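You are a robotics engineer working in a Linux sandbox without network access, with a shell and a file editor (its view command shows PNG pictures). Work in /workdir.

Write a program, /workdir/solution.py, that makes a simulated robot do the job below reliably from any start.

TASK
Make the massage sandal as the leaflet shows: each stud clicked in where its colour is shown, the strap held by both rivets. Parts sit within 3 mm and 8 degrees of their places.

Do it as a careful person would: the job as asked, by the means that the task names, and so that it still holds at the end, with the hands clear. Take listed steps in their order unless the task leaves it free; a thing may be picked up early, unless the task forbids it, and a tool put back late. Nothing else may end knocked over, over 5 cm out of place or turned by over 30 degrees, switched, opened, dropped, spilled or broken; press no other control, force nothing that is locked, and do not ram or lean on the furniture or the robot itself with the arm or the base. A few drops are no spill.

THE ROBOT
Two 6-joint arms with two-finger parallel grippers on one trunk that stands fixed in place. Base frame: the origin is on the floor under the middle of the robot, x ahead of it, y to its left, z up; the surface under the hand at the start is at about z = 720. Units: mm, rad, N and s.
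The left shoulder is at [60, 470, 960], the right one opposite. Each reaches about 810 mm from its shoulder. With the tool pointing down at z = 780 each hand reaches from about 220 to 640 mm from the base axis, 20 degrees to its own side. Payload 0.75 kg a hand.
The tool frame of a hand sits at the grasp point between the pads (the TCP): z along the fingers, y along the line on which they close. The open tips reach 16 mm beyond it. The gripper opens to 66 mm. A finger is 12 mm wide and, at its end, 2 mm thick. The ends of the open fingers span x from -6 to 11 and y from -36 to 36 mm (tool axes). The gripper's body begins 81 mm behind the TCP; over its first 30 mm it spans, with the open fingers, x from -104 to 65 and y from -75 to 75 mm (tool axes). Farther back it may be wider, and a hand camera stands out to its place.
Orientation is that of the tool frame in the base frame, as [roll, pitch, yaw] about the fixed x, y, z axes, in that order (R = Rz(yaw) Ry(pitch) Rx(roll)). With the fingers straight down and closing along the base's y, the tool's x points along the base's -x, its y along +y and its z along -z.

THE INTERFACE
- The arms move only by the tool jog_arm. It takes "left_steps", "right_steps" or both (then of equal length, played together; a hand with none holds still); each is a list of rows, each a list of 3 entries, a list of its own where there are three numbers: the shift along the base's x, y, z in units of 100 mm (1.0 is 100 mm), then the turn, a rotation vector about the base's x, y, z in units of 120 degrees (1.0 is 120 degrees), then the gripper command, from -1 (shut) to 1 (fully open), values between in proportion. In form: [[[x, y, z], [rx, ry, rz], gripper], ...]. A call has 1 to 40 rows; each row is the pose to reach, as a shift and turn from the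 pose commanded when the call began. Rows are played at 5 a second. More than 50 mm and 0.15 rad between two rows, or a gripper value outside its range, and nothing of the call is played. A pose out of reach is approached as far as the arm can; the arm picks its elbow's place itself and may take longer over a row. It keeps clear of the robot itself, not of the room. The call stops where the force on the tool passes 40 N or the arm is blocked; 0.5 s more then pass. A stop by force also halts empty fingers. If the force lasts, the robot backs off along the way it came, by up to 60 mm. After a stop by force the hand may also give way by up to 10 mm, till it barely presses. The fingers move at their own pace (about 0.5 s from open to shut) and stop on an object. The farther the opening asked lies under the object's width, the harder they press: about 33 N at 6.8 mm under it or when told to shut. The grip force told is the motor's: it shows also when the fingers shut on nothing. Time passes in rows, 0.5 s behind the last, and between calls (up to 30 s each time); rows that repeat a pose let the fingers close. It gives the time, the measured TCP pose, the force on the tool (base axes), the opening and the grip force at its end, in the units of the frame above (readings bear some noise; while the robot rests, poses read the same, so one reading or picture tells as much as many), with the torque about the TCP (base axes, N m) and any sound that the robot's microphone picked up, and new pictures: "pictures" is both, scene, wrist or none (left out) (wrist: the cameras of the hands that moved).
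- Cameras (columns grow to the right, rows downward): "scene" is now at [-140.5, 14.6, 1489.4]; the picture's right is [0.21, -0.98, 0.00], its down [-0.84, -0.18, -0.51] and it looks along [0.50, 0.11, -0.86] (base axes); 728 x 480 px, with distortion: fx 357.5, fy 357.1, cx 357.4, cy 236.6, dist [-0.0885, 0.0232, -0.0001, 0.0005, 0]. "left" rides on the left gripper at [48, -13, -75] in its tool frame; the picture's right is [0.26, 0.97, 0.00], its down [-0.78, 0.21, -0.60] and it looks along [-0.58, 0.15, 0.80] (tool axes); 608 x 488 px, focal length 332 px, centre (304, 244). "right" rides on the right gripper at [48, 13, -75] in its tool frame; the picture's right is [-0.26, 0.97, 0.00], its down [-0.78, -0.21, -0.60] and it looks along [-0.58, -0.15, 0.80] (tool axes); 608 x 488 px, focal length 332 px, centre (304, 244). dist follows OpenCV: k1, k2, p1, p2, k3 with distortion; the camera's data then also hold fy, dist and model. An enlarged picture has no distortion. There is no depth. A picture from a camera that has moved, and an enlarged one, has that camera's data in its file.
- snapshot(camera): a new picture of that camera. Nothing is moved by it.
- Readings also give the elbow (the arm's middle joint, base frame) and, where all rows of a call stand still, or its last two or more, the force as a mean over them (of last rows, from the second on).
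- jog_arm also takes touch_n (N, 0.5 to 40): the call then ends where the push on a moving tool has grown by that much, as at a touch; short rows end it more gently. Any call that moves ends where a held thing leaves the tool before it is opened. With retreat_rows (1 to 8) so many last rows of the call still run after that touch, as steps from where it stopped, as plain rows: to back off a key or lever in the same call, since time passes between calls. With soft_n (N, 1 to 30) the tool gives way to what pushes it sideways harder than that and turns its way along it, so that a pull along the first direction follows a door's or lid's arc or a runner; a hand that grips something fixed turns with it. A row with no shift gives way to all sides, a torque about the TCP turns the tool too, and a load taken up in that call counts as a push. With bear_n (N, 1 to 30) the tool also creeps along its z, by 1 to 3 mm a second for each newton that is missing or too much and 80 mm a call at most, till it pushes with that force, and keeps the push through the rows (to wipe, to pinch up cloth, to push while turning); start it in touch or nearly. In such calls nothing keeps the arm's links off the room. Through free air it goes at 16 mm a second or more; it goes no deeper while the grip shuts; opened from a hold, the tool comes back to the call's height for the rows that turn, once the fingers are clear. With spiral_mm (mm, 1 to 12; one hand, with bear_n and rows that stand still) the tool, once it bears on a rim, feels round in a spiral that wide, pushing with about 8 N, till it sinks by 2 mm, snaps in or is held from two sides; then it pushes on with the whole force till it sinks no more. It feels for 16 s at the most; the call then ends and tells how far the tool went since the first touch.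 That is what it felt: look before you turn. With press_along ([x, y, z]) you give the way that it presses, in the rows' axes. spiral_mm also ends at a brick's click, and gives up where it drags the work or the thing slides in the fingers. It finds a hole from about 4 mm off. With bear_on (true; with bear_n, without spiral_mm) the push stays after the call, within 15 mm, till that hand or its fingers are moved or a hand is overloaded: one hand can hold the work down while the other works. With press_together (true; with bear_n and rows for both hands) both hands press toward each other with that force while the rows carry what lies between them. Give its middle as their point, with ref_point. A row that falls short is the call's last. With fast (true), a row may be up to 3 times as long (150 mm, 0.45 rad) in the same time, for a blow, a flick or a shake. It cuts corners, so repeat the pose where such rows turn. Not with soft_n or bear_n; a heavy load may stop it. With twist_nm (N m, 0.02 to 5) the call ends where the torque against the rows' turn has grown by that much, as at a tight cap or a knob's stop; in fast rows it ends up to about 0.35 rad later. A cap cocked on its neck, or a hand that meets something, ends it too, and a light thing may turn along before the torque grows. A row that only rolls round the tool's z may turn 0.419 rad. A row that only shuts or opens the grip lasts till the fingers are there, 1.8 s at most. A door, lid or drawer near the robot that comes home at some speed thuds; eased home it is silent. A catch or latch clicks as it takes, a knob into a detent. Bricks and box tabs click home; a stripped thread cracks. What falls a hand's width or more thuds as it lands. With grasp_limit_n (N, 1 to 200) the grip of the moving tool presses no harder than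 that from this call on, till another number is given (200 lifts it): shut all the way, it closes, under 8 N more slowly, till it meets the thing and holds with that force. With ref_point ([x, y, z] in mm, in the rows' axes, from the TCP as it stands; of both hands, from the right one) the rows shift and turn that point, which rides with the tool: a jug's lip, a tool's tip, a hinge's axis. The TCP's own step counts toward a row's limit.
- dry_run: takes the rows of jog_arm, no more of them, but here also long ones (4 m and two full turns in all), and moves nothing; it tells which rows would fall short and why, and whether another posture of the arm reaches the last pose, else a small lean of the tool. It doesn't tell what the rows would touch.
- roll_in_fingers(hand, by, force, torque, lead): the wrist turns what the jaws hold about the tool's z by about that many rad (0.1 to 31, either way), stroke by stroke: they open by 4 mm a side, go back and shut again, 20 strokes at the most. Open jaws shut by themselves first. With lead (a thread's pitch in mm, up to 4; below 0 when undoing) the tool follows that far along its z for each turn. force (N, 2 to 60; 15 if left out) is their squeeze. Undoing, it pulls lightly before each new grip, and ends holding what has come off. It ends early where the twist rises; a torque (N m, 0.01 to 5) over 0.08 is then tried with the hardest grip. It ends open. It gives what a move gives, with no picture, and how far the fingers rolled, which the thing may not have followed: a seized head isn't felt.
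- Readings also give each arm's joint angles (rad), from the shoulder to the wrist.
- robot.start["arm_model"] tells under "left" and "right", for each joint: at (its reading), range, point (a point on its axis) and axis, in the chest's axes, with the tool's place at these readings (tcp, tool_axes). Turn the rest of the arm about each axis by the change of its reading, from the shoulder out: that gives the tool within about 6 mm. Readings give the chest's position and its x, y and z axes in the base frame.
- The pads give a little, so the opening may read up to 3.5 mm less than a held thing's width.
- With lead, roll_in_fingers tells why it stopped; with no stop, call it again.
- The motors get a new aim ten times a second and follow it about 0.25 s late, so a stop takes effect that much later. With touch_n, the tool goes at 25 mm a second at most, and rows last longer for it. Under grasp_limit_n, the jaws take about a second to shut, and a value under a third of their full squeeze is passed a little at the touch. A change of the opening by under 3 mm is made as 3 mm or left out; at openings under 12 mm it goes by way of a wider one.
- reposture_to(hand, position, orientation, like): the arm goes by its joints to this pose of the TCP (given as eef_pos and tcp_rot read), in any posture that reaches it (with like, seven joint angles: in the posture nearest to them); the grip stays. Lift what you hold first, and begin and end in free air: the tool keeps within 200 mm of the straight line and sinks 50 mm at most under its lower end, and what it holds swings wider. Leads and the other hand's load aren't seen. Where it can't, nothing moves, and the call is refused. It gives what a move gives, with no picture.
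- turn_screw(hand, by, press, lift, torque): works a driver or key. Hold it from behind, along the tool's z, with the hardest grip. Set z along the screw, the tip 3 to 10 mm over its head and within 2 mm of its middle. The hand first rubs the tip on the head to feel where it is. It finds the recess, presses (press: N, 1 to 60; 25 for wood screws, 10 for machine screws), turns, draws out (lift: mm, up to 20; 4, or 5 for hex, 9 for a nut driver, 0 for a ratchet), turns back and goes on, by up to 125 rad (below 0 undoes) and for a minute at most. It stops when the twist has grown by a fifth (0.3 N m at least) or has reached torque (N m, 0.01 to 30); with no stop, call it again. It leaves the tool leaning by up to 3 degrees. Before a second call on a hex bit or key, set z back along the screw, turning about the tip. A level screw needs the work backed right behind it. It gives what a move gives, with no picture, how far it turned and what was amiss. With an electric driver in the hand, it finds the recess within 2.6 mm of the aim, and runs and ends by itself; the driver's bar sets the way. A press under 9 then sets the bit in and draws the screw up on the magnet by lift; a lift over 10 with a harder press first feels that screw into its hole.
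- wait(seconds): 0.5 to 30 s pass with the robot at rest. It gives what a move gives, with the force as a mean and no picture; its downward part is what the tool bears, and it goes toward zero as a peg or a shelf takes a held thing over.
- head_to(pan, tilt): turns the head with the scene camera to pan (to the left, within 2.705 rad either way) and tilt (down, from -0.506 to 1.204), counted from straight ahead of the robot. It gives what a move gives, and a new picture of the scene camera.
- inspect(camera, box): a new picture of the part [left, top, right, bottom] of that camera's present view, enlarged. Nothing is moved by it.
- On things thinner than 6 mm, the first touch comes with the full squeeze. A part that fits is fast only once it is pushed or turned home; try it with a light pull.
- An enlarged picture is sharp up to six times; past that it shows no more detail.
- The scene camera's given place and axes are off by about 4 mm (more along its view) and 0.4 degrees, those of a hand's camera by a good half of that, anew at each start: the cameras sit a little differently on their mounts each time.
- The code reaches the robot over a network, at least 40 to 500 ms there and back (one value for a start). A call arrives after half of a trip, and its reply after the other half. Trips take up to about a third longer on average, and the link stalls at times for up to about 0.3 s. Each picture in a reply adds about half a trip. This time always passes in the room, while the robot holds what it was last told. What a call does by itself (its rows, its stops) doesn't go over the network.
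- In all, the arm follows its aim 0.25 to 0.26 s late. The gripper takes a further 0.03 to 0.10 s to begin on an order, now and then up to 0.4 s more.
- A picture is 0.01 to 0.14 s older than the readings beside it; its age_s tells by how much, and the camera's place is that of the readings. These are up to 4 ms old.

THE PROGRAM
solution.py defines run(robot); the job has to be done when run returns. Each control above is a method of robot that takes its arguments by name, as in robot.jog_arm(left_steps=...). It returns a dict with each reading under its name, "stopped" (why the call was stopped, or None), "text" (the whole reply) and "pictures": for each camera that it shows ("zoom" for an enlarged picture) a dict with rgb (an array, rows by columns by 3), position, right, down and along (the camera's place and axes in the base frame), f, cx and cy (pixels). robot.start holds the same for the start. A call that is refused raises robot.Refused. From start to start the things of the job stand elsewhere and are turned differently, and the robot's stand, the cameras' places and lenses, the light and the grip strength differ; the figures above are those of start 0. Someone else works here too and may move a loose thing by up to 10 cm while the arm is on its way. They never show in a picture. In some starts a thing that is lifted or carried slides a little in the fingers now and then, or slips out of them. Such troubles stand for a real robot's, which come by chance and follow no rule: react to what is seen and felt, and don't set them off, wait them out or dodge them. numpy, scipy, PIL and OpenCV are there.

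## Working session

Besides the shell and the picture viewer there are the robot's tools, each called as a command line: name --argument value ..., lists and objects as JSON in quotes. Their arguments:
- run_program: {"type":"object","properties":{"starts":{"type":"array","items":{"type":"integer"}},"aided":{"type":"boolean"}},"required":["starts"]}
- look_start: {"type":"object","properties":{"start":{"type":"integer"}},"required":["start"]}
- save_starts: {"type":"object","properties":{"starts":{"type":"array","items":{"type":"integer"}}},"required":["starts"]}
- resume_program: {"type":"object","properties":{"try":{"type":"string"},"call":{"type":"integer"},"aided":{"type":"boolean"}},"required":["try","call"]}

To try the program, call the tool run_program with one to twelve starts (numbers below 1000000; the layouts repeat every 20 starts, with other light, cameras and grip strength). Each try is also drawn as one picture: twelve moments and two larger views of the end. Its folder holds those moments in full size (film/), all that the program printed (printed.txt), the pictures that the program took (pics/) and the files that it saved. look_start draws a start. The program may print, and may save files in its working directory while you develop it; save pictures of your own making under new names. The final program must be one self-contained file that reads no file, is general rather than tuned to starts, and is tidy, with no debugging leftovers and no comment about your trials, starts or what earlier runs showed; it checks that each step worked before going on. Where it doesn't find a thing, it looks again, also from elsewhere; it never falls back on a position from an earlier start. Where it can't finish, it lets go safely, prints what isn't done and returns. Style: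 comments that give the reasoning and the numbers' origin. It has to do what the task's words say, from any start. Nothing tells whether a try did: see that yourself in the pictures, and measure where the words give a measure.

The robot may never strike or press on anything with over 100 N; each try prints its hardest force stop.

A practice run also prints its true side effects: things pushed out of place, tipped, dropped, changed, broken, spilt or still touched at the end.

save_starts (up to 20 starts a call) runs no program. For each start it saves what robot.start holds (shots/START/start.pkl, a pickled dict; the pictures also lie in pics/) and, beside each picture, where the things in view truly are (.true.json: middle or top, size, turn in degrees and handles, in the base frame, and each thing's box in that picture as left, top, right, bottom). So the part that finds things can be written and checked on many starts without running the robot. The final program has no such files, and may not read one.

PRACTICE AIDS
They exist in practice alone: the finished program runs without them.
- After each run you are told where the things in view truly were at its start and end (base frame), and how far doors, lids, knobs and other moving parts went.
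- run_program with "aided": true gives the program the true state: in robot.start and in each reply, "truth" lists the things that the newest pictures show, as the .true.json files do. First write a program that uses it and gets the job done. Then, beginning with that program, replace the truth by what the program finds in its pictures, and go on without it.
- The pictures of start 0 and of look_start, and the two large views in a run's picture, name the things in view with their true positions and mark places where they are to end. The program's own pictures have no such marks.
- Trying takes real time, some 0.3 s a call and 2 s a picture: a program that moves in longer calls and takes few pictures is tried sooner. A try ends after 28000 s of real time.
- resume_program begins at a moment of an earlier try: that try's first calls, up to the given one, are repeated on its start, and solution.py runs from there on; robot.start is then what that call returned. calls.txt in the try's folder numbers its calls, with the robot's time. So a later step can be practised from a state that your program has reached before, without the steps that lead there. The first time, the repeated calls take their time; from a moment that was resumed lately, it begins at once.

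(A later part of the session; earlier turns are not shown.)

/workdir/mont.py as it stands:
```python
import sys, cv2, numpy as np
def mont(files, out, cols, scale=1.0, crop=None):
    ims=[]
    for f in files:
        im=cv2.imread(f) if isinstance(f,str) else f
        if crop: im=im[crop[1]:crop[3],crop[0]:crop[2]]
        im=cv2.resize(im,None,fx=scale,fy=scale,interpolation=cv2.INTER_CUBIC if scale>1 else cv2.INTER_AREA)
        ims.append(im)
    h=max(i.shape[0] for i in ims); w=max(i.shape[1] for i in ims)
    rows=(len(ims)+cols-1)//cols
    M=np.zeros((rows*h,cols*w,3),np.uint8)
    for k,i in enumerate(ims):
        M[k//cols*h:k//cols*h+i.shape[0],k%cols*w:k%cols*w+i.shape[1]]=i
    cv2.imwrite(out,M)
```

run_program --starts '[8003,8004,8005,8006,8007,8008,8009,8010,8011,8013,8016,8020]'

```text
start 8003: the program ran to its end; ended at 1597 s after 932 calls; force stops 0; side effects: none; picture: runs/079_start8003/film.png
truly, at the start (base frame, mm): wooden sandal sole middle [539.0, -217.0, 742.0], turned -59.0 degrees; black sandal strap middle [311.0, -166.0, 763.0], turned 83.0 degrees; large red massage stud middle [395.0, -26.0, 741.0], turned 108.0 degrees; medium yellow massage stud middle [329.0, 35.0, 738.0], turned -56.0 degrees; small blue massage stud middle [420.0, -410.0, 746.0], turned -90.0 degrees; large red massage stud middle [470.0, -410.0, 747.0], turned -90.0 degrees; medium yellow massage stud middle [470.0, 10.0, 746.0], turned -90.0 degrees; small blue massage stud middle [297.0, -29.0, 736.0], turned 19.0 degrees; medium yellow massage stud middle [509.0, -469.0, 738.0], turned 0.0 degrees; large red massage stud middle [437.0, 189.0, 730.0], turned 61.0 degrees; medium yellow massage stud middle [420.0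, -460.0, 746.0], turned -90.0 degrees; small blue massage stud middle [392.0, 107.0, 736.0], turned -88.0 degrees; brass rivet middle [311.0, -443.0, 736.0], turned -60.0 degrees; brass rivet middle [315.0, -477.0, 736.0], turned 53.0 degrees; grey work board middle [410.0, -200.0, 732.0], turned -90.0 degrees; cream brush cup middle [610.0, -570.0, 768.0], turned -90.0 degrees
truly, at the end (base frame, mm): wooden sandal sole middle [352.0, -129.0, 742.0], turned -59.0 degrees; black sandal strap middle [363.0, -151.0, 780.0], turned -59.0 degrees; large red massage stud middle [415.0, -188.0, 756.0], turned 120.0 degrees; medium yellow massage stud middle [378.0, -207.0, 756.0], turned -90.0 degrees; small blue massage stud middle [348.0, -129.0, 755.0], turned -133.0 degrees; large red massage stud middle [295.0, -35.0, 756.0], turned -54.0 degrees; medium yellow massage stud middle [369.0, -161.0, 756.0], turned -47.0 degrees; small blue massage stud middle [295.0, -72.0, 755.0], turned -59.0 degrees; medium yellow massage stud middle [313.0, -104.0, 756.0], turned -43.0 degrees; large red massage stud middle [343.0, -84.0, 756.0], turned 180.0 degrees; medium yellow massage stud middle [327.0, -53.0, 756.0], turned -68.0 degrees; small blue massage stud middle [416.0, -223.0, 755.0], turned -107.0 degrees; brass rivet middle [315.0, -146.0, 756.0], turned 130.0 degrees; brass rivet middle [382.0, -106.0, 756.0], turned 149.0 degrees
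Did not work: no part that is still needed can be taken
Done: ten studs and both rivets have clicked in.

start 8004: the program ran to its end; ended at 1981 s after 1026 calls; force stops 0; side effects: none; picture: runs/079_start8004/film.png
truly, at the start (base frame, mm): wooden sandal sole middle [458.0, -64.0, 742.0], turned -7.0 degrees; black sandal strap middle [362.0, 80.0, 763.0], turned 51.0 degrees; large red massage stud middle [435.0, 217.0, 741.0], turned -10.0 degrees; medium yellow massage stud middle [346.0, 359.0, 738.0], turned 49.0 degrees; small blue massage stud middle [420.0, -160.0, 746.0], turned -90.0 degrees; large red massage stud middle [539.0, -185.0, 741.0], turned 83.0 degrees; medium yellow massage stud middle [500.0, 232.0, 738.0], turned 6.0 degrees; small blue massage stud middle [329.0, 271.0, 736.0], turned 29.0 degrees; medium yellow massage stud middle [536.0, -242.0, 738.0], turned -96.0 degrees; large red massage stud middle [503.0, 348.0, 741.0], turned -32.0 degrees; medium yellow massage stud middle [447.0, -245.0, 738.0], turned 84.0 degrees; small blue massage stud middle [448.0, 366.0, 736.0], turned 30.0 degrees; brass rivet middle [370.0, -160.0, 743.0], turned -90.0 degrees; brass rivet middle [396.0, -262.0, 736.0], turned 14.0 degrees; grey work board middle [410.0, 50.0, 732.0], turned -90.0 degrees; pale blue toothbrush middle [715.0, 341.0, 727.0], turned 95.0 degrees
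truly, at the end (base frame, mm): wooden sandal sole middle [398.0, -65.0, 742.0], turned -8.0 degrees; black sandal strap middle [422.0, -70.0, 780.0], turned -8.0 degrees; large red massage stud middle [357.0, -44.0, 756.0], turned -113.0 degrees; medium yellow massage stud middle [434.0, -72.0, 756.0], turned -179.0 degrees; small blue massage stud middle [318.0, -73.0, 755.0], turned 167.0 degrees; large red massage stud middle [483.0, -53.0, 756.0], turned 149.0 degrees; medium yellow massage stud middle [323.0, -37.0, 756.0], turned 87.0 degrees; small blue massage stud middle [395.0, -68.0, 755.0], turned 150.0 degrees; medium yellow massage stud middle [354.0, -80.0, 756.0], turned -92.0 degrees; large red massage stud middle [289.0, -50.0, 756.0], turned 160.0 degrees; small blue massage stud middle [511.0, -75.0, 755.0], turned -122.0 degrees; brass rivet middle [399.0, -28.0, 756.0], turned 160.0 degrees; brass rivet middle [388.0, -105.0, 756.0], turned -179.0 degrees; horsehair polish brush middle [600.0, -630.0, 738.0], turned -78.0 degrees
Did not work: a blue part is not where it was
Done: ten studs and both rivets have clicked in.

start 8005: the program ran to its end; ended at 1789 s after 919 calls; force stops 0; side effects: none; picture: runs/079_start8005/film.png
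truly, at the start (base frame, mm): wooden sandal sole middle [596.0, -133.0, 742.0], turned 69.0 degrees; black sandal strap middle [392.0, -39.0, 763.0], turned -19.0 degrees; large red massage stud middle [472.0, 100.0, 747.0], turned -91.0 degrees; medium yellow massage stud middle [362.0, 169.0, 738.0], turned -58.0 degrees; small blue massage stud middle [468.0, -320.0, 746.0], turned -91.0 degrees; large red massage stud middle [588.0, -321.0, 740.0], turned 89.0 degrees; medium yellow massage stud middle [528.0, 66.0, 738.0], turned 10.0 degrees; small blue massage stud middle [359.0, 132.0, 736.0], turned -90.0 degrees; medium yellow massage stud middle [507.0, -397.0, 737.0], turned -20.0 degrees; large red massage stud middle [549.0, 193.0, 741.0], turned 79.0 degrees; medium yellow massage stud middle [454.0, -409.0, 738.0], turned -19.0 degrees; small blue massage stud middle [478.0, 197.0, 736.0], turned 51.0 degrees; brass rivet middle [357.0, -322.0, 736.0], turned -74.0 degrees; brass rivet middle [363.0, -390.0, 736.0], turned -70.0 degrees; grey work board middle [460.0, -110.0, 732.0], turned -91.0 degrees
truly, at the end (base frame, mm): wooden sandal sole middle [410.0, -139.0, 742.0], turned 49.0 degrees; black sandal strap middle [428.0, -122.0, 780.0], turned 49.0 degrees; large red massage stud middle [446.0, -61.0, 756.0], turned -55.0 degrees; medium yellow massage stud middle [476.0, -90.0, 756.0], turned -73.0 degrees; small blue massage stud middle [373.0, -211.0, 755.0], turned 166.0 degrees; large red massage stud middle [338.0, -223.0, 756.0], turned 77.0 degrees; medium yellow massage stud middle [399.0, -184.0, 756.0], turned -24.0 degrees; small blue massage stud middle [480.0, -49.0, 755.0], turned -166.0 degrees; medium yellow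 massage stud middle [435.0, -112.0, 756.0], turned -133.0 degrees; large red massage stud middle [370.0, -161.0, 756.0], turned 98.0 degrees; medium yellow massage stud middle [345.0, -187.0, 756.0], turned 104.0 degrees; small blue massage stud middle [411.0, -143.0, 755.0], turned -165.0 degrees; brass rivet middle [438.0, -169.0, 756.0], turned -104.0 degrees; brass rivet middle [379.0, -118.0, 756.0], turned -119.0 degrees
Done: ten studs and both rivets have clicked in.

start 8006: the program ran to its end; ended at 1981 s after 885 calls; force stops 0; side effects: none; picture: runs/079_start8006/film.png
truly, at the start (base frame, mm): wooden sandal sole middle [581.0, -55.0, 742.0], turned -49.0 degrees; black sandal strap middle [340.0, -20.0, 763.0], turned -20.0 degrees; large red massage stud middle [476.0, 116.0, 741.0], turned -103.0 degrees; medium yellow massage stud middle [395.0, 252.0, 738.0], turned -125.0 degrees; small blue massage stud middle [470.0, -260.0, 746.0], turned -90.0 degrees; large red massage stud middle [565.0, -263.0, 741.0], turned -169.0 degrees; medium yellow massage stud middle [574.0, 125.0, 738.0], turned -131.0 degrees; small blue massage stud middle [365.0, 132.0, 736.0], turned -57.0 degrees; medium yellow massage stud middle [545.0, -351.0, 738.0], turned 31.0 degrees; large red massage stud middle [578.0, 187.0, 741.0], turned -81.0 degrees; medium yellow massage stud middle [470.0, -310.0, 746.0], turned -90.0 degrees; small blue massage stud middle [470.0, 210.0, 746.0], turned -90.0 degrees; brass rivet middle [420.0, -260.0, 743.0], turned -90.0 degrees; brass rivet middle [358.0, -352.0, 736.0], turned 0.0 degrees; grey work board middle [460.0, -50.0, 732.0], turned -90.0 degrees
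truly, at the end (base frame, mm): wooden sandal sole middle [389.0, -51.0, 742.0], turned -66.0 degrees; black sandal strap middle [397.0, -75.0, 780.0], turned -66.0 degrees; large red massage stud middle [387.0, -5.0, 756.0], turned -105.0 degrees; medium yellow massage stud middle [374.0, 28.0, 756.0], turned 43.0 degrees; small blue massage stud middle [386.0, -50.0, 755.0], turned 163.0 degrees; large red massage stud middle [445.0, -117.0, 756.0], turned 153.0 degrees; medium yellow massage stud middle [402.0, -85.0, 756.0], turned 45.0 degrees; small blue massage stud middle [441.0, -153.0, 755.0], turned -70.0 degrees; medium yellow massage stud middle [405.0, -132.0, 756.0], turned -160.0 degrees; large red massage stud middle [345.0, 50.0, 756.0], turned -71.0 degrees; medium yellow massage stud middle [354.0, -22.0, 756.0], turned 170.0 degrees; small blue massage stud middle [341.0, 13.0, 755.0], turned -131.0 degrees; brass rivet middle [350.0, -64.0, 756.0], turned 120.0 degrees; brass rivet middle [422.0, -32.0, 756.0], turned 167.0 degrees
Done: ten studs and both rivets have clicked in.

start 8007: the program ran to its end; ended at 1581 s after 903 calls; force stops 0; side effects: none; picture: runs/079_start8007/film.png
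truly, at the start (base frame, mm): wooden sandal sole middle [541.0, -145.0, 742.0], turned -131.0 degrees; black sandal strap middle [321.0, -125.0, 763.0], turned -143.0 degrees; large red massage stud middle [417.0, 39.0, 740.0], turned 0.0 degrees; medium yellow massage stud middle [340.0, 168.0, 738.0], turned -114.0 degrees; small blue massage stud middle [420.0, -310.0, 746.0], turned -90.0 degrees; large red massage stud middle [517.0, -311.0, 741.0], turned 73.0 degrees; medium yellow massage stud middle [513.0, 135.0, 738.0], turned -65.0 degrees; small blue massage stud middle [377.0, 20.0, 736.0], turned -60.0 degrees; medium yellow massage stud middle [464.0, -396.0, 738.0], turned -86.0 degrees; large red massage stud middle [519.0, 182.0, 741.0], turned -91.0 degrees; medium yellow massage stud middle [420.0, -360.0, 746.0], turned -90.0 degrees; small blue massage stud middle [420.0, 160.0, 746.0], turned -90.0 degrees; brass rivet middle [311.0, -326.0, 736.0], turned -56.0 degrees; brass rivet middle [391.0, -399.0, 736.0], turned -8.0 degrees; grey work board middle [410.0, -100.0, 732.0], turned -90.0 degrees; cream brush cup middle [610.0, -470.0, 768.0], turned -90.0 degrees
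truly, at the end (base frame, mm): wooden sandal sole middle [392.0, -70.0, 742.0], turned 164.0 degrees; black sandal strap middle [369.0, -62.0, 780.0], turned 164.0 degrees; large red massage stud middle [498.0, -100.0, 756.0], turned 90.0 degrees; medium yellow massage stud middle [357.0, -59.0, 756.0], turned 60.0 degrees; small blue massage stud middle [473.0, -73.0, 755.0], turned 168.0 degrees; large red massage stud middle [306.0, -71.0, 756.0], turned 72.0 degrees; medium yellow massage stud middle [319.0, -31.0, 756.0], turned 90.0 degrees; small blue massage stud middle [395.0, -68.0, 755.0], turned 178.0 degrees; medium yellow massage stud middle [438.0, -61.0, 756.0], turned -179.0 degrees; large red massage stud middle [430.0, -97.0, 756.0], turned -149.0 degrees; medium yellow massage stud middle [463.0, -109.0, 756.0], turned -101.0 degrees; small blue massage stud middle [281.0, -46.0, 755.0], turned 141.0 degrees; brass rivet middle [407.0, -32.0, 756.0], turned -74.0 degrees; brass rivet middle [386.0, -107.0, 756.0], turned -17.0 degrees
Done: ten studs and both rivets have clicked in.

start 8008: the program ran to its end; ended at 1888 s after 1017 calls; force stops 0; side effects: none; picture: runs/079_start8008/film.png
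truly, at the start (base frame, mm): wooden sandal sole middle [522.0, -50.0, 742.0], turned -90.0 degrees; black sandal strap middle [400.0, -64.0, 763.0], turned -178.0 degrees; large red massage stud middle [493.0, 123.0, 741.0], turned -145.0 degrees; medium yellow massage stud middle [335.0, 192.0, 738.0], turned 60.0 degrees; small blue massage stud middle [470.0, -260.0, 746.0], turned -90.0 degrees; large red massage stud middle [572.0, -306.0, 741.0], turned 166.0 degrees; medium yellow massage stud middle [549.0, 154.0, 738.0], turned -62.0 degrees; small blue massage stud middle [385.0, 129.0, 736.0], turned -19.0 degrees; medium yellow massage stud middle [557.0, -349.0, 738.0], turned -47.0 degrees; large red massage stud middle [529.0, 260.0, 741.0], turned 2.0 degrees; medium yellow massage stud middle [495.0, -352.0, 738.0], turned -87.0 degrees; small blue massage stud middle [439.0, 269.0, 736.0], turned 31.0 degrees; brass rivet middle [420.0, -260.0, 743.0], turned -90.0 degrees; brass rivet middle [366.0, -352.0, 736.0], turned -34.0 degrees; grey work board middle [460.0, -50.0, 732.0], turned -90.0 degrees
truly, at the end (base frame, mm): wooden sandal sole middle [388.0, -98.0, 742.0], turned -107.0 degrees; black sandal strap middle [379.0, -121.0, 780.0], turned -108.0 degrees; large red massage stud middle [416.0, -61.0, 756.0], turned -125.0 degrees; medium yellow massage stud middle [428.0, -28.0, 756.0], turned -104.0 degrees; small blue massage stud middle [360.0, -208.0, 755.0], turned 176.0 degrees; large red massage stud middle [386.0, -184.0, 756.0], turned -105.0 degrees; medium yellow massage stud middle [380.0, -52.0, 756.0], turned 75.0 degrees; small blue massage stud middle [393.0, -17.0, 755.0], turned 86.0 degrees; medium yellow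 massage stud middle [375.0, -132.0, 756.0], turned -60.0 degrees; large red massage stud middle [421.0, 7.0, 756.0], turned -29.0 degrees; medium yellow massage stud middle [347.0, -170.0, 756.0], turned 74.0 degrees; small blue massage stud middle [386.0, -95.0, 755.0], turned 165.0 degrees; brass rivet middle [350.0, -82.0, 756.0], turned 90.0 degrees; brass rivet middle [424.0, -105.0, 756.0], turned 47.0 degrees
Done: ten studs and both rivets have clicked in.

start 8009: the program ran to its end; ended at 2029 s after 1081 calls; force stops 0; side effects: none; picture: runs/079_start8009/film.png
truly, at the start (base frame, mm): wooden sandal sole middle [535.0, -190.0, 742.0], turned -174.0 degrees; black sandal strap middle [383.0, -41.0, 763.0], turned 27.0 degrees; large red massage stud middle [477.0, 108.0, 747.0], turned -90.0 degrees; medium yellow massage stud middle [316.0, 130.0, 730.0], turned 180.0 degrees; small blue massage stud middle [474.0, -312.0, 746.0], turned -90.0 degrees; large red massage stud middle [551.0, -291.0, 741.0], turned 57.0 degrees; medium yellow massage stud middle [499.0, 67.0, 738.0], turned -107.0 degrees; small blue massage stud middle [459.0, 58.0, 736.0], turned -96.0 degrees; medium yellow massage stud middle [555.0, -352.0, 738.0], turned 65.0 degrees; large red massage stud middle [527.0, 157.0, 747.0], turned -90.0 degrees; medium yellow massage stud middle [477.0, -398.0, 738.0], turned 57.0 degrees; small blue massage stud middle [483.0, 190.0, 736.0], turned 37.0 degrees; brass rivet middle [375.0, -317.0, 736.0], turned 69.0 degrees; brass rivet middle [361.0, -376.0, 736.0], turned 64.0 degrees; grey work board middle [465.0, -102.0, 732.0], turned -90.0 degrees
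truly, at the end (base frame, mm): wooden sandal sole middle [385.0, -54.0, 742.0], turned -72.0 degrees; black sandal strap middle [390.0, -78.0, 780.0], turned -71.0 degrees; large red massage stud middle [350.0, 51.0, 756.0], turned -43.0 degrees; medium yellow massage stud middle [377.0, 26.0, 756.0], turned -139.0 degrees; small blue massage stud middle [342.0, 14.0, 755.0], turned -72.0 degrees; large red massage stud middle [386.0, -8.0, 756.0], turned 117.0 degrees; medium yellow massage stud middle [352.0, -22.0, 756.0], turned -30.0 degrees; small blue massage stud middle [426.0, -160.0, 755.0], turned -75.0 degrees; medium yellow massage stud middle [394.0, -90.0, 756.0], turned -134.0 degrees; large red massage stud middle [433.0, -125.0, 756.0], turned -165.0 degrees; medium yellow massage stud middle [393.0, -136.0, 756.0], turned -58.0 degrees; small blue massage stud middle [381.0, -53.0, 755.0], turned 120.0 degrees; brass rivet middle [344.0, -63.0, 756.0], turned 149.0 degrees; brass rivet middle [418.0, -38.0, 756.0], turned 97.0 degrees
Did not work: the fingers missed a blue part
Did not work: a blue part is not where it was
Done: ten studs and both rivets have clicked in.

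start 8010: the program ran to its end; ended at 1561 s after 881 calls; force stops 0; side effects: none; picture: runs/079_start8010/film.png
truly, at the start (base frame, mm): wooden sandal sole middle [477.0, 29.0, 742.0], turned 88.0 degrees; black sandal strap middle [317.0, 126.0, 763.0], turned -85.0 degrees; large red massage stud middle [420.0, 260.0, 747.0], turned -90.0 degrees; medium yellow massage stud middle [287.0, 348.0, 738.0], turned -29.0 degrees; small blue massage stud middle [420.0, -160.0, 746.0], turned -90.0 degrees; large red massage stud middle [522.0, -183.0, 741.0], turned -48.0 degrees; medium yellow massage stud middle [467.0, 222.0, 738.0], turned -37.0 degrees; small blue massage stud middle [273.0, 253.0, 736.0], turned 89.0 degrees; medium yellow massage stud middle [532.0, -236.0, 738.0], turned -55.0 degrees; large red massage stud middle [472.0, 342.0, 741.0], turned 94.0 degrees; medium yellow massage stud middle [446.0, -257.0, 738.0], turned 0.0 degrees; small blue massage stud middle [420.0, 310.0, 746.0], turned -90.0 degrees; brass rivet middle [350.0, -133.0, 736.0], turned 81.0 degrees; brass rivet middle [386.0, -278.0, 726.0], turned -88.0 degrees; grey work board middle [410.0, 50.0, 732.0], turned -90.0 degrees
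truly, at the end (base frame, mm): wooden sandal sole middle [367.0, 44.0, 742.0], turned 134.0 degrees; black sandal strap middle [352.0, 63.0, 780.0], turned 133.0 degrees; large red massage stud middle [385.0, 2.0, 756.0], turned -169.0 degrees; medium yellow massage stud middle [411.0, 29.0, 756.0], turned -165.0 degrees; large red massage stud middle [443.0, -36.0, 756.0], turned 43.0 degrees; medium yellow massage stud middle [324.0, 114.0, 756.0], turned 59.0 degrees; small blue massage stud middle [435.0, 1.0, 755.0], turned 107.0 degrees; large red massage stud middle [292.0, 87.0, 756.0], turned 13.0 degrees; medium yellow massage stud middle [408.0, -25.0, 756.0], turned 166.0 degrees; small blue massage stud middle [284.0, 122.0, 755.0], turned -147.0 degrees; brass rivet middle [343.0, 15.0, 756.0], turned -44.0 degrees; brass rivet middle [400.0, 69.0, 756.0], turned 92.0 degrees
Did not work: the yellow part does not look as it should
Did not work: it slipped out of the right hand
Done: ten studs and both rivets have clicked in.

start 8011: the program ran to its end; ended at 1795 s after 971 calls; force stops 0; side effects: none; picture: runs/079_start8011/film.png
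truly, at the start (base frame, mm): wooden sandal sole middle [541.0, -60.0, 742.0], turned 30.0 degrees; black sandal strap middle [327.0, -162.0, 763.0], turned 98.0 degrees; large red massage stud middle [392.0, 40.0, 740.0], turned 180.0 degrees; medium yellow massage stud middle [315.0, 171.0, 738.0], turned -79.0 degrees; small blue massage stud middle [420.0, -310.0, 746.0], turned -90.0 degrees; large red massage stud middle [477.0, -257.0, 741.0], turned 171.0 degrees; medium yellow massage stud middle [529.0, 84.0, 738.0], turned -21.0 degrees; small blue massage stud middle [313.0, 57.0, 736.0], turned -73.0 degrees; medium yellow massage stud middle [502.0, -354.0, 738.0], turned -55.0 degrees; large red massage stud middle [510.0, 149.0, 741.0], turned 169.0 degrees; medium yellow massage stud middle [420.0, -360.0, 746.0], turned -90.0 degrees; small blue massage stud middle [420.0, 160.0, 746.0], turned -90.0 degrees; brass rivet middle [370.0, -310.0, 743.0], turned -90.0 degrees; brass rivet middle [281.0, -337.0, 736.0], turned -52.0 degrees; grey work board middle [410.0, -100.0, 732.0], turned -90.0 degrees
truly, at the end (base frame, mm): wooden sandal sole middle [392.0, -50.0, 742.0], turned -6.0 degrees; black sandal strap middle [416.0, -55.0, 780.0], turned -7.0 degrees; large red massage stud middle [477.0, -36.0, 756.0], turned 121.0 degrees; medium yellow massage stud middle [317.0, -24.0, 756.0], turned 61.0 degrees; small blue massage stud middle [506.0, -57.0, 755.0], turned -119.0 degrees; large red massage stud middle [283.0, -38.0, 756.0], turned 15.0 degrees; medium yellow massage stud middle [429.0, -56.0, 756.0], turned 75.0 degrees; small blue massage stud middle [313.0, -61.0, 755.0], turned -106.0 degrees; large red massage stud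 middle [351.0, -30.0, 756.0], turned 75.0 degrees; medium yellow massage stud middle [349.0, -67.0, 756.0], turned -131.0 degrees; small blue massage stud middle [390.0, -53.0, 755.0], turned -132.0 degrees; brass rivet middle [392.0, -13.0, 756.0], turned 167.0 degrees; brass rivet middle [384.0, -91.0, 756.0], turned 134.0 degrees
Done: ten studs and both rivets have clicked in.

start 8013: the program ran to its end; ended at 1686 s after 883 calls; force stops 0; side effects: none; picture: runs/079_start8013/film.png
truly, at the start (base frame, mm): wooden sandal sole middle [552.0, -169.0, 742.0], turned 51.0 degrees; black sandal strap middle [353.0, -90.0, 763.0], turned -101.0 degrees; large red massage stud middle [420.0, 10.0, 747.0], turned -90.0 degrees; medium yellow massage stud middle [316.0, 82.0, 738.0], turned -73.0 degrees; small blue massage stud middle [420.0, -410.0, 746.0], turned -90.0 degrees; large red massage stud middle [525.0, -396.0, 741.0], turned 47.0 degrees; medium yellow massage stud middle [523.0, 19.0, 738.0], turned -5.0 degrees; small blue massage stud middle [350.0, -21.0, 736.0], turned -43.0 degrees; medium yellow massage stud middle [493.0, -500.0, 738.0], turned 46.0 degrees; large red massage stud middle [493.0, 94.0, 741.0], turned 0.0 degrees; medium yellow massage stud middle [440.0, -493.0, 738.0], turned -32.0 degrees; small blue massage stud middle [454.0, 106.0, 736.0], turned 42.0 degrees; brass rivet middle [394.0, -379.0, 736.0], turned 27.0 degrees; brass rivet middle [322.0, -501.0, 736.0], turned -18.0 degrees; grey work board middle [410.0, -200.0, 732.0], turned -90.0 degrees
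truly, at the end (base frame, mm): wooden sandal sole middle [393.0, -114.0, 742.0], turned -13.0 degrees; black sandal strap middle [416.0, -121.0, 780.0], turned -13.0 degrees; large red massage stud middle [354.0, -89.0, 756.0], turned -34.0 degrees; medium yellow massage stud middle [348.0, -126.0, 756.0], turned -60.0 degrees; small blue massage stud middle [312.0, -115.0, 755.0], turned -107.0 degrees; large red massage stud middle [479.0, -109.0, 756.0], turned -19.0 degrees; medium yellow massage stud middle [320.0, -79.0, 756.0], turned 90.0 degrees; small blue massage stud middle [505.0, -134.0, 755.0], turned -180.0 degrees; medium yellow massage stud middle [467.0, -150.0, 756.0], turned -74.0 degrees; large red massage stud middle [285.0, -90.0, 756.0], turned -17.0 degrees; medium yellow massage stud middle [428.0, -125.0, 756.0], turned 136.0 degrees; small blue massage stud middle [390.0, -117.0, 755.0], turned 90.0 degrees; brass rivet middle [397.0, -77.0, 756.0], turned 164.0 degrees; brass rivet middle [379.0, -153.0, 756.0], turned 148.0 degrees
Did not work: the fingers missed a yellow part
Done: ten studs and both rivets have clicked in.

start 8016: the program ran to its end; ended at 2153 s after 1117 calls; force stops 0; side effects: none; picture: runs/079_start8016/film.png
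truly, at the start (base frame, mm): wooden sandal sole middle [553.0, -103.0, 742.0], turned -30.0 degrees; black sandal strap middle [328.0, 28.0, 763.0], turned -91.0 degrees; large red massage stud middle [431.0, 99.0, 741.0], turned -55.0 degrees; medium yellow massage stud middle [337.0, 223.0, 738.0], turned -96.0 degrees; small blue massage stud middle [420.0, -268.0, 746.0], turned -91.0 degrees; large red massage stud middle [470.0, -269.0, 747.0], turned -91.0 degrees; medium yellow massage stud middle [507.0, 164.0, 738.0], turned 49.0 degrees; small blue massage stud middle [352.0, 118.0, 736.0], turned 48.0 degrees; medium yellow massage stud middle [511.0, -332.0, 738.0], turned -52.0 degrees; large red massage stud middle [513.0, 245.0, 741.0], turned -175.0 degrees; medium yellow massage stud middle [419.0, -318.0, 746.0], turned -91.0 degrees; small blue massage stud middle [401.0, 259.0, 736.0], turned 12.0 degrees; brass rivet middle [307.0, -285.0, 736.0], turned 83.0 degrees; brass rivet middle [338.0, -310.0, 736.0], turned 30.0 degrees; grey work board middle [412.0, -58.0, 732.0], turned -91.0 degrees
truly, at the end (base frame, mm): wooden sandal sole middle [388.0, -78.0, 742.0], turned -32.0 degrees; black sandal strap middle [408.0, -92.0, 780.0], turned -32.0 degrees; large red massage stud middle [294.0, -20.0, 756.0], turned -85.0 degrees; medium yellow massage stud middle [418.0, -99.0, 756.0], turned 114.0 degrees; small blue massage stud middle [311.0, -53.0, 755.0], turned -78.0 degrees; large red massage stud middle [471.0, -101.0, 756.0], turned -126.0 degrees; medium yellow massage stud middle [331.0, -22.0, 756.0], turned 90.0 degrees; small blue massage stud middle [384.0, -80.0, 755.0], turned -91.0 degrees; medium yellow massage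 stud middle [447.0, -136.0, 756.0], turned -81.0 degrees; large red massage stud middle [360.0, -42.0, 756.0], turned 83.0 degrees; medium yellow massage stud middle [342.0, -74.0, 756.0], turned -178.0 degrees; small blue massage stud middle [488.0, -133.0, 755.0], turned -124.0 degrees; brass rivet middle [404.0, -44.0, 756.0], turned 152.0 degrees; brass rivet middle [363.0, -111.0, 756.0], turned 118.0 degrees
Done: ten studs and both rivets have clicked in.

start 8020: the program ran to its end; ended at 2138 s after 963 calls; force stops 0; side effects: none; picture: runs/079_start8020/film.png
truly, at the start (base frame, mm): wooden sandal sole middle [501.0, 1.0, 742.0], turned -9.0 degrees; black sandal strap middle [410.0, 233.0, 763.0], turned -158.0 degrees; large red massage stud middle [504.0, 251.0, 741.0], turned -87.0 degrees; medium yellow massage stud middle [391.0, 359.0, 738.0], turned -119.0 degrees; small blue massage stud middle [470.0, -110.0, 746.0], turned -90.0 degrees; large red massage stud middle [520.0, -110.0, 747.0], turned -90.0 degrees; medium yellow massage stud middle [623.0, 327.0, 730.0], turned -3.0 degrees; medium yellow massage stud middle [579.0, -147.0, 738.0], turned -137.0 degrees; large red massage stud middle [638.0, 398.0, 731.0], turned 86.0 degrees; medium yellow massage stud middle [470.0, -160.0, 746.0], turned -90.0 degrees; small blue massage stud middle [470.0, 360.0, 746.0], turned -90.0 degrees; brass rivet middle [361.0, -122.0, 736.0], turned 69.0 degrees; brass rivet middle [380.0, -173.0, 736.0], turned 88.0 degrees; grey work board middle [460.0, 100.0, 732.0], turned -90.0 degrees; pale blue toothbrush middle [765.0, 391.0, 727.0], turned 95.0 degrees; black right sandal middle [766.0, 559.0, 760.0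], turned 136.0 degrees
truly, at the end (base frame, mm): wooden sandal sole middle [403.0, 139.0, 742.0], turned -55.0 degrees; black sandal strap middle [416.0, 117.0, 780.0], turned -55.0 degrees; large red massage stud middle [470.0, 84.0, 756.0], turned 141.0 degrees; medium yellow massage stud middle [423.0, 107.0, 756.0], turned -167.0 degrees; small blue massage stud middle [473.0, 49.0, 755.0], turned 0.0 degrees; large red massage stud middle [392.0, 183.0, 756.0], turned 133.0 degrees; medium yellow massage stud middle [435.0, 62.0, 756.0], turned 43.0 degrees; small blue massage stud middle [399.0, 139.0, 755.0], turned -142.0 degrees; medium yellow massage stud middle [373.0, 213.0, 756.0], turned 61.0 degrees; large red massage stud middle [340.0, 229.0, 756.0], turned -166.0 degrees; medium yellow massage stud middle [362.0, 160.0, 756.0], turned 176.0 degrees; small blue massage stud middle [343.0, 192.0, 755.0], turned -117.0 degrees; brass rivet middle [367.0, 119.0, 756.0], turned 122.0 degrees; brass rivet middle [431.0, 163.0, 756.0], turned 108.0 degrees
truly, parts that move: steel pump dish slides from 0 (shut) to 6 (open) mm: -0 at the start, -0 to -0 on the way, -0 at the end
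Done: ten studs and both rivets have clicked in.
```

```bash
cd /workdir && cmp solution.py /tmp/final079.py && echo same && cat /tmp/hid.py && ls runs | tail -14 && ls runs/079_start8004 runs/079_start8004/film && ls runs/079_start8004/pics | tail -12
```

```text
same
import glob,os,json,cv2,numpy as np,sys
sys.path.insert(0,'/workdir')
from mont import mont
top,bot=[],[]
for s in (7011,7012,7014,7016,7018):
    fs=sorted(glob.glob(f'runs/078_start{s}/pics/*zoom*.png'),key=lambda f:int(os.path.basename(f).split('_')[0]))
    sc=[]
    for f in fs:
        j=json.load(open(f[:-4]+'.json')); j=j.get('camera',j) if isinstance(j.get('camera'),dict) else j
        if j['position'][2]>1400: sc.append((f,j['f']))
    F=np.array([x[1] for x in sc]); wide=np.nonzero(F<1.3*F.min())[0]
    # a survey is: wide, 3 tiles, sole, (strap-sits), (strap)
    first=[w for w,n in zip(wide,wide[1:]) if n-w>=7 and F[w+5]>0.995*F.max()][-1]
    for L,w in ((top,first),(bot,wide[-1])):
        im=cv2.imread(sc[w+4][0]); h,wd=im.shape[:2]; c=int(min(h,wd)*.42); im=cv2.resize(im[h//2-c:h//2+c,wd//2-c:wd//2+c],(390,390),interpolation=cv2.INTER_AREA)
        cv2.putText(im,str(s),(4,16),0,.55,(0,255,255),1); L.append(im)
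mont(top+bot,'v/a.png',5)
078_start7021
078_start7022
079_start8003
079_start8004
079_start8005
079_start8006
079_start8007
079_start8008
079_start8009
079_start8010
079_start8011
079_start8013
079_start8016
079_start8020
runs/079_start8004:
calls.txt
film
film.png
pics
printed.txt
solution.py

runs/079_start8004/film:
00_0s.png
01_59s.png
02_107s.png
03_188s.png
04_296s.png
05_472s.png
06_660s.png
07_912s.png
08_1130s.png
09_1390s.png
10_1627s.png
11_1981s.png
980_zoom.json
980_zoom.png
983_zoom.json
983_zoom.png
985_zoom.json
985_zoom.png
991_zoom.json
991_zoom.png
996_zoom.json
996_zoom.png
999_right.json
999_right.png
```

```bash
cd /workdir && for s in 8004 8010 8011; do echo == $s; cat runs/079_start$s/printed.txt | tail -25; done
```

```text
== 8004
Did not work: a blue part is not where it was
Done: ten studs and both rivets have clicked in.
== 8010
Did not work: the yellow part does not look as it should
Did not work: it slipped out of the right hand
Done: ten studs and both rivets have clicked in.
== 8011
Done: ten studs and both rivets have clicked in.
```

```bash
cd /workdir && sed -e 's/(7011,7012,7014,7016,7018)/(8004,8010,8011)/; s/078_start/079_start/; s/,5)$/,3)/; s/(390,390)/(560,560)/' /tmp/hid.py > /tmp/hid2.py && python3 /tmp/hid2.py && echo ok
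```

```text
ok
```

View /workdir/v/a.png

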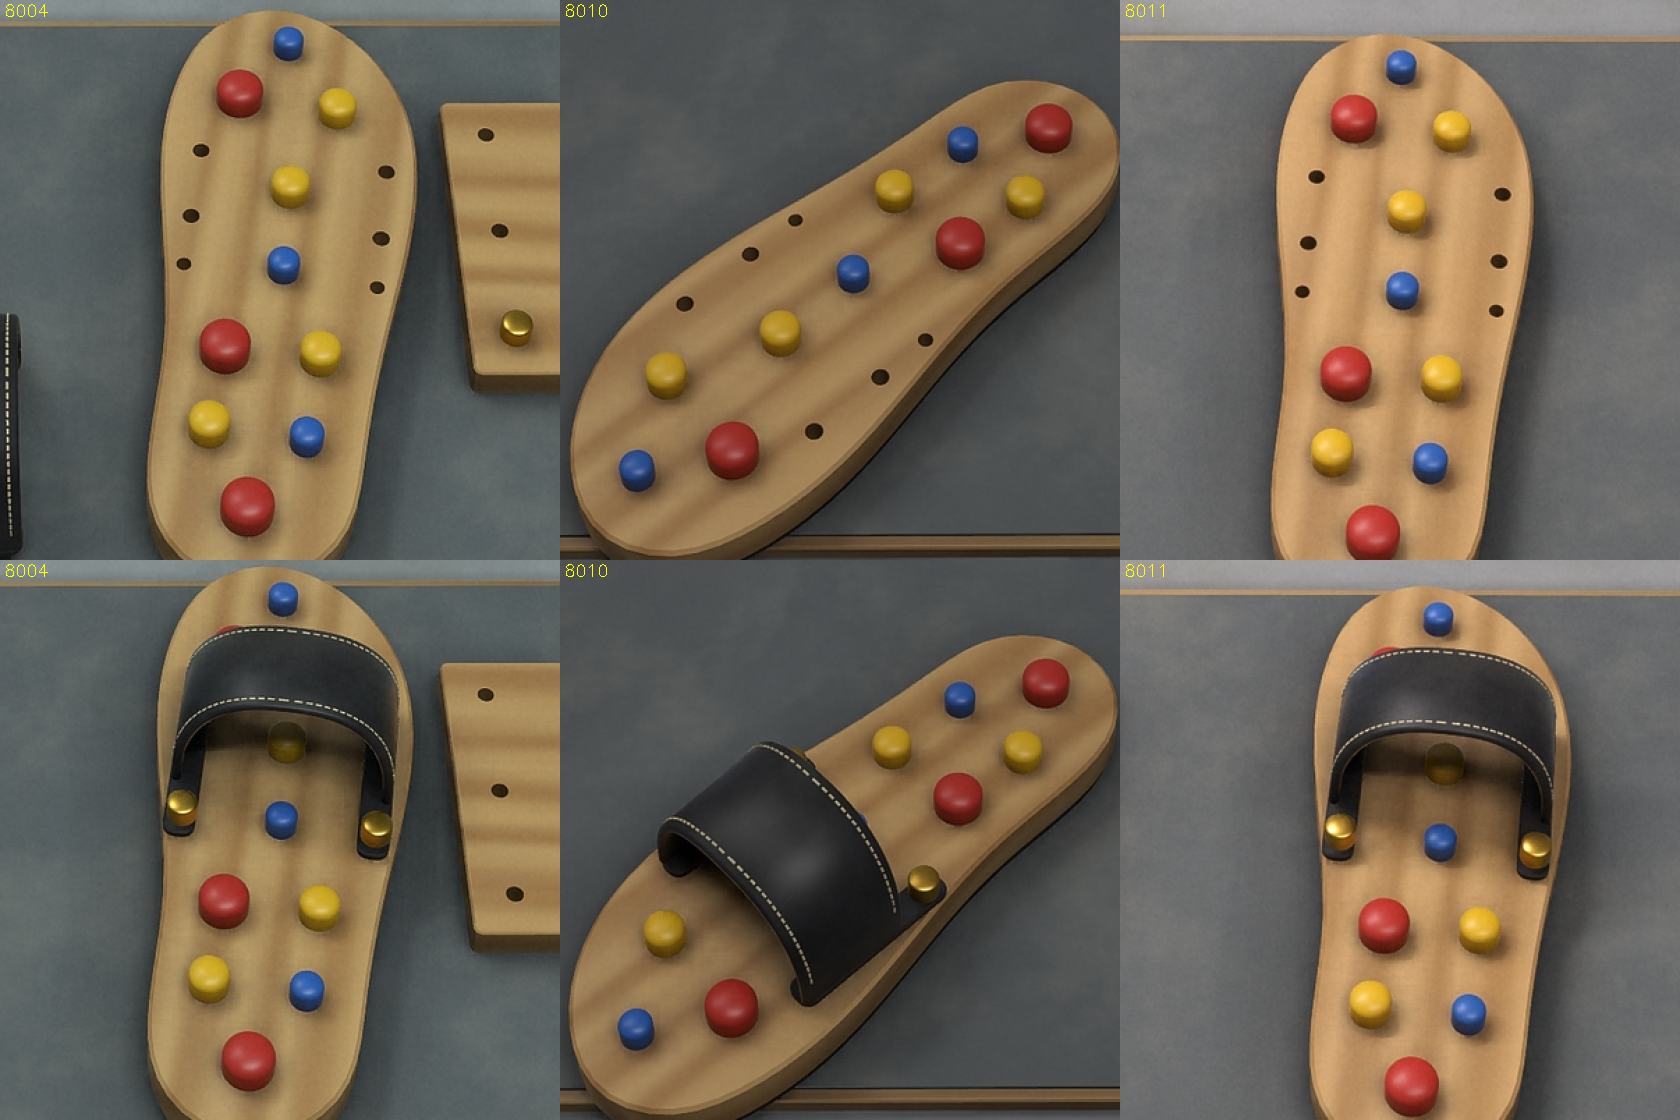

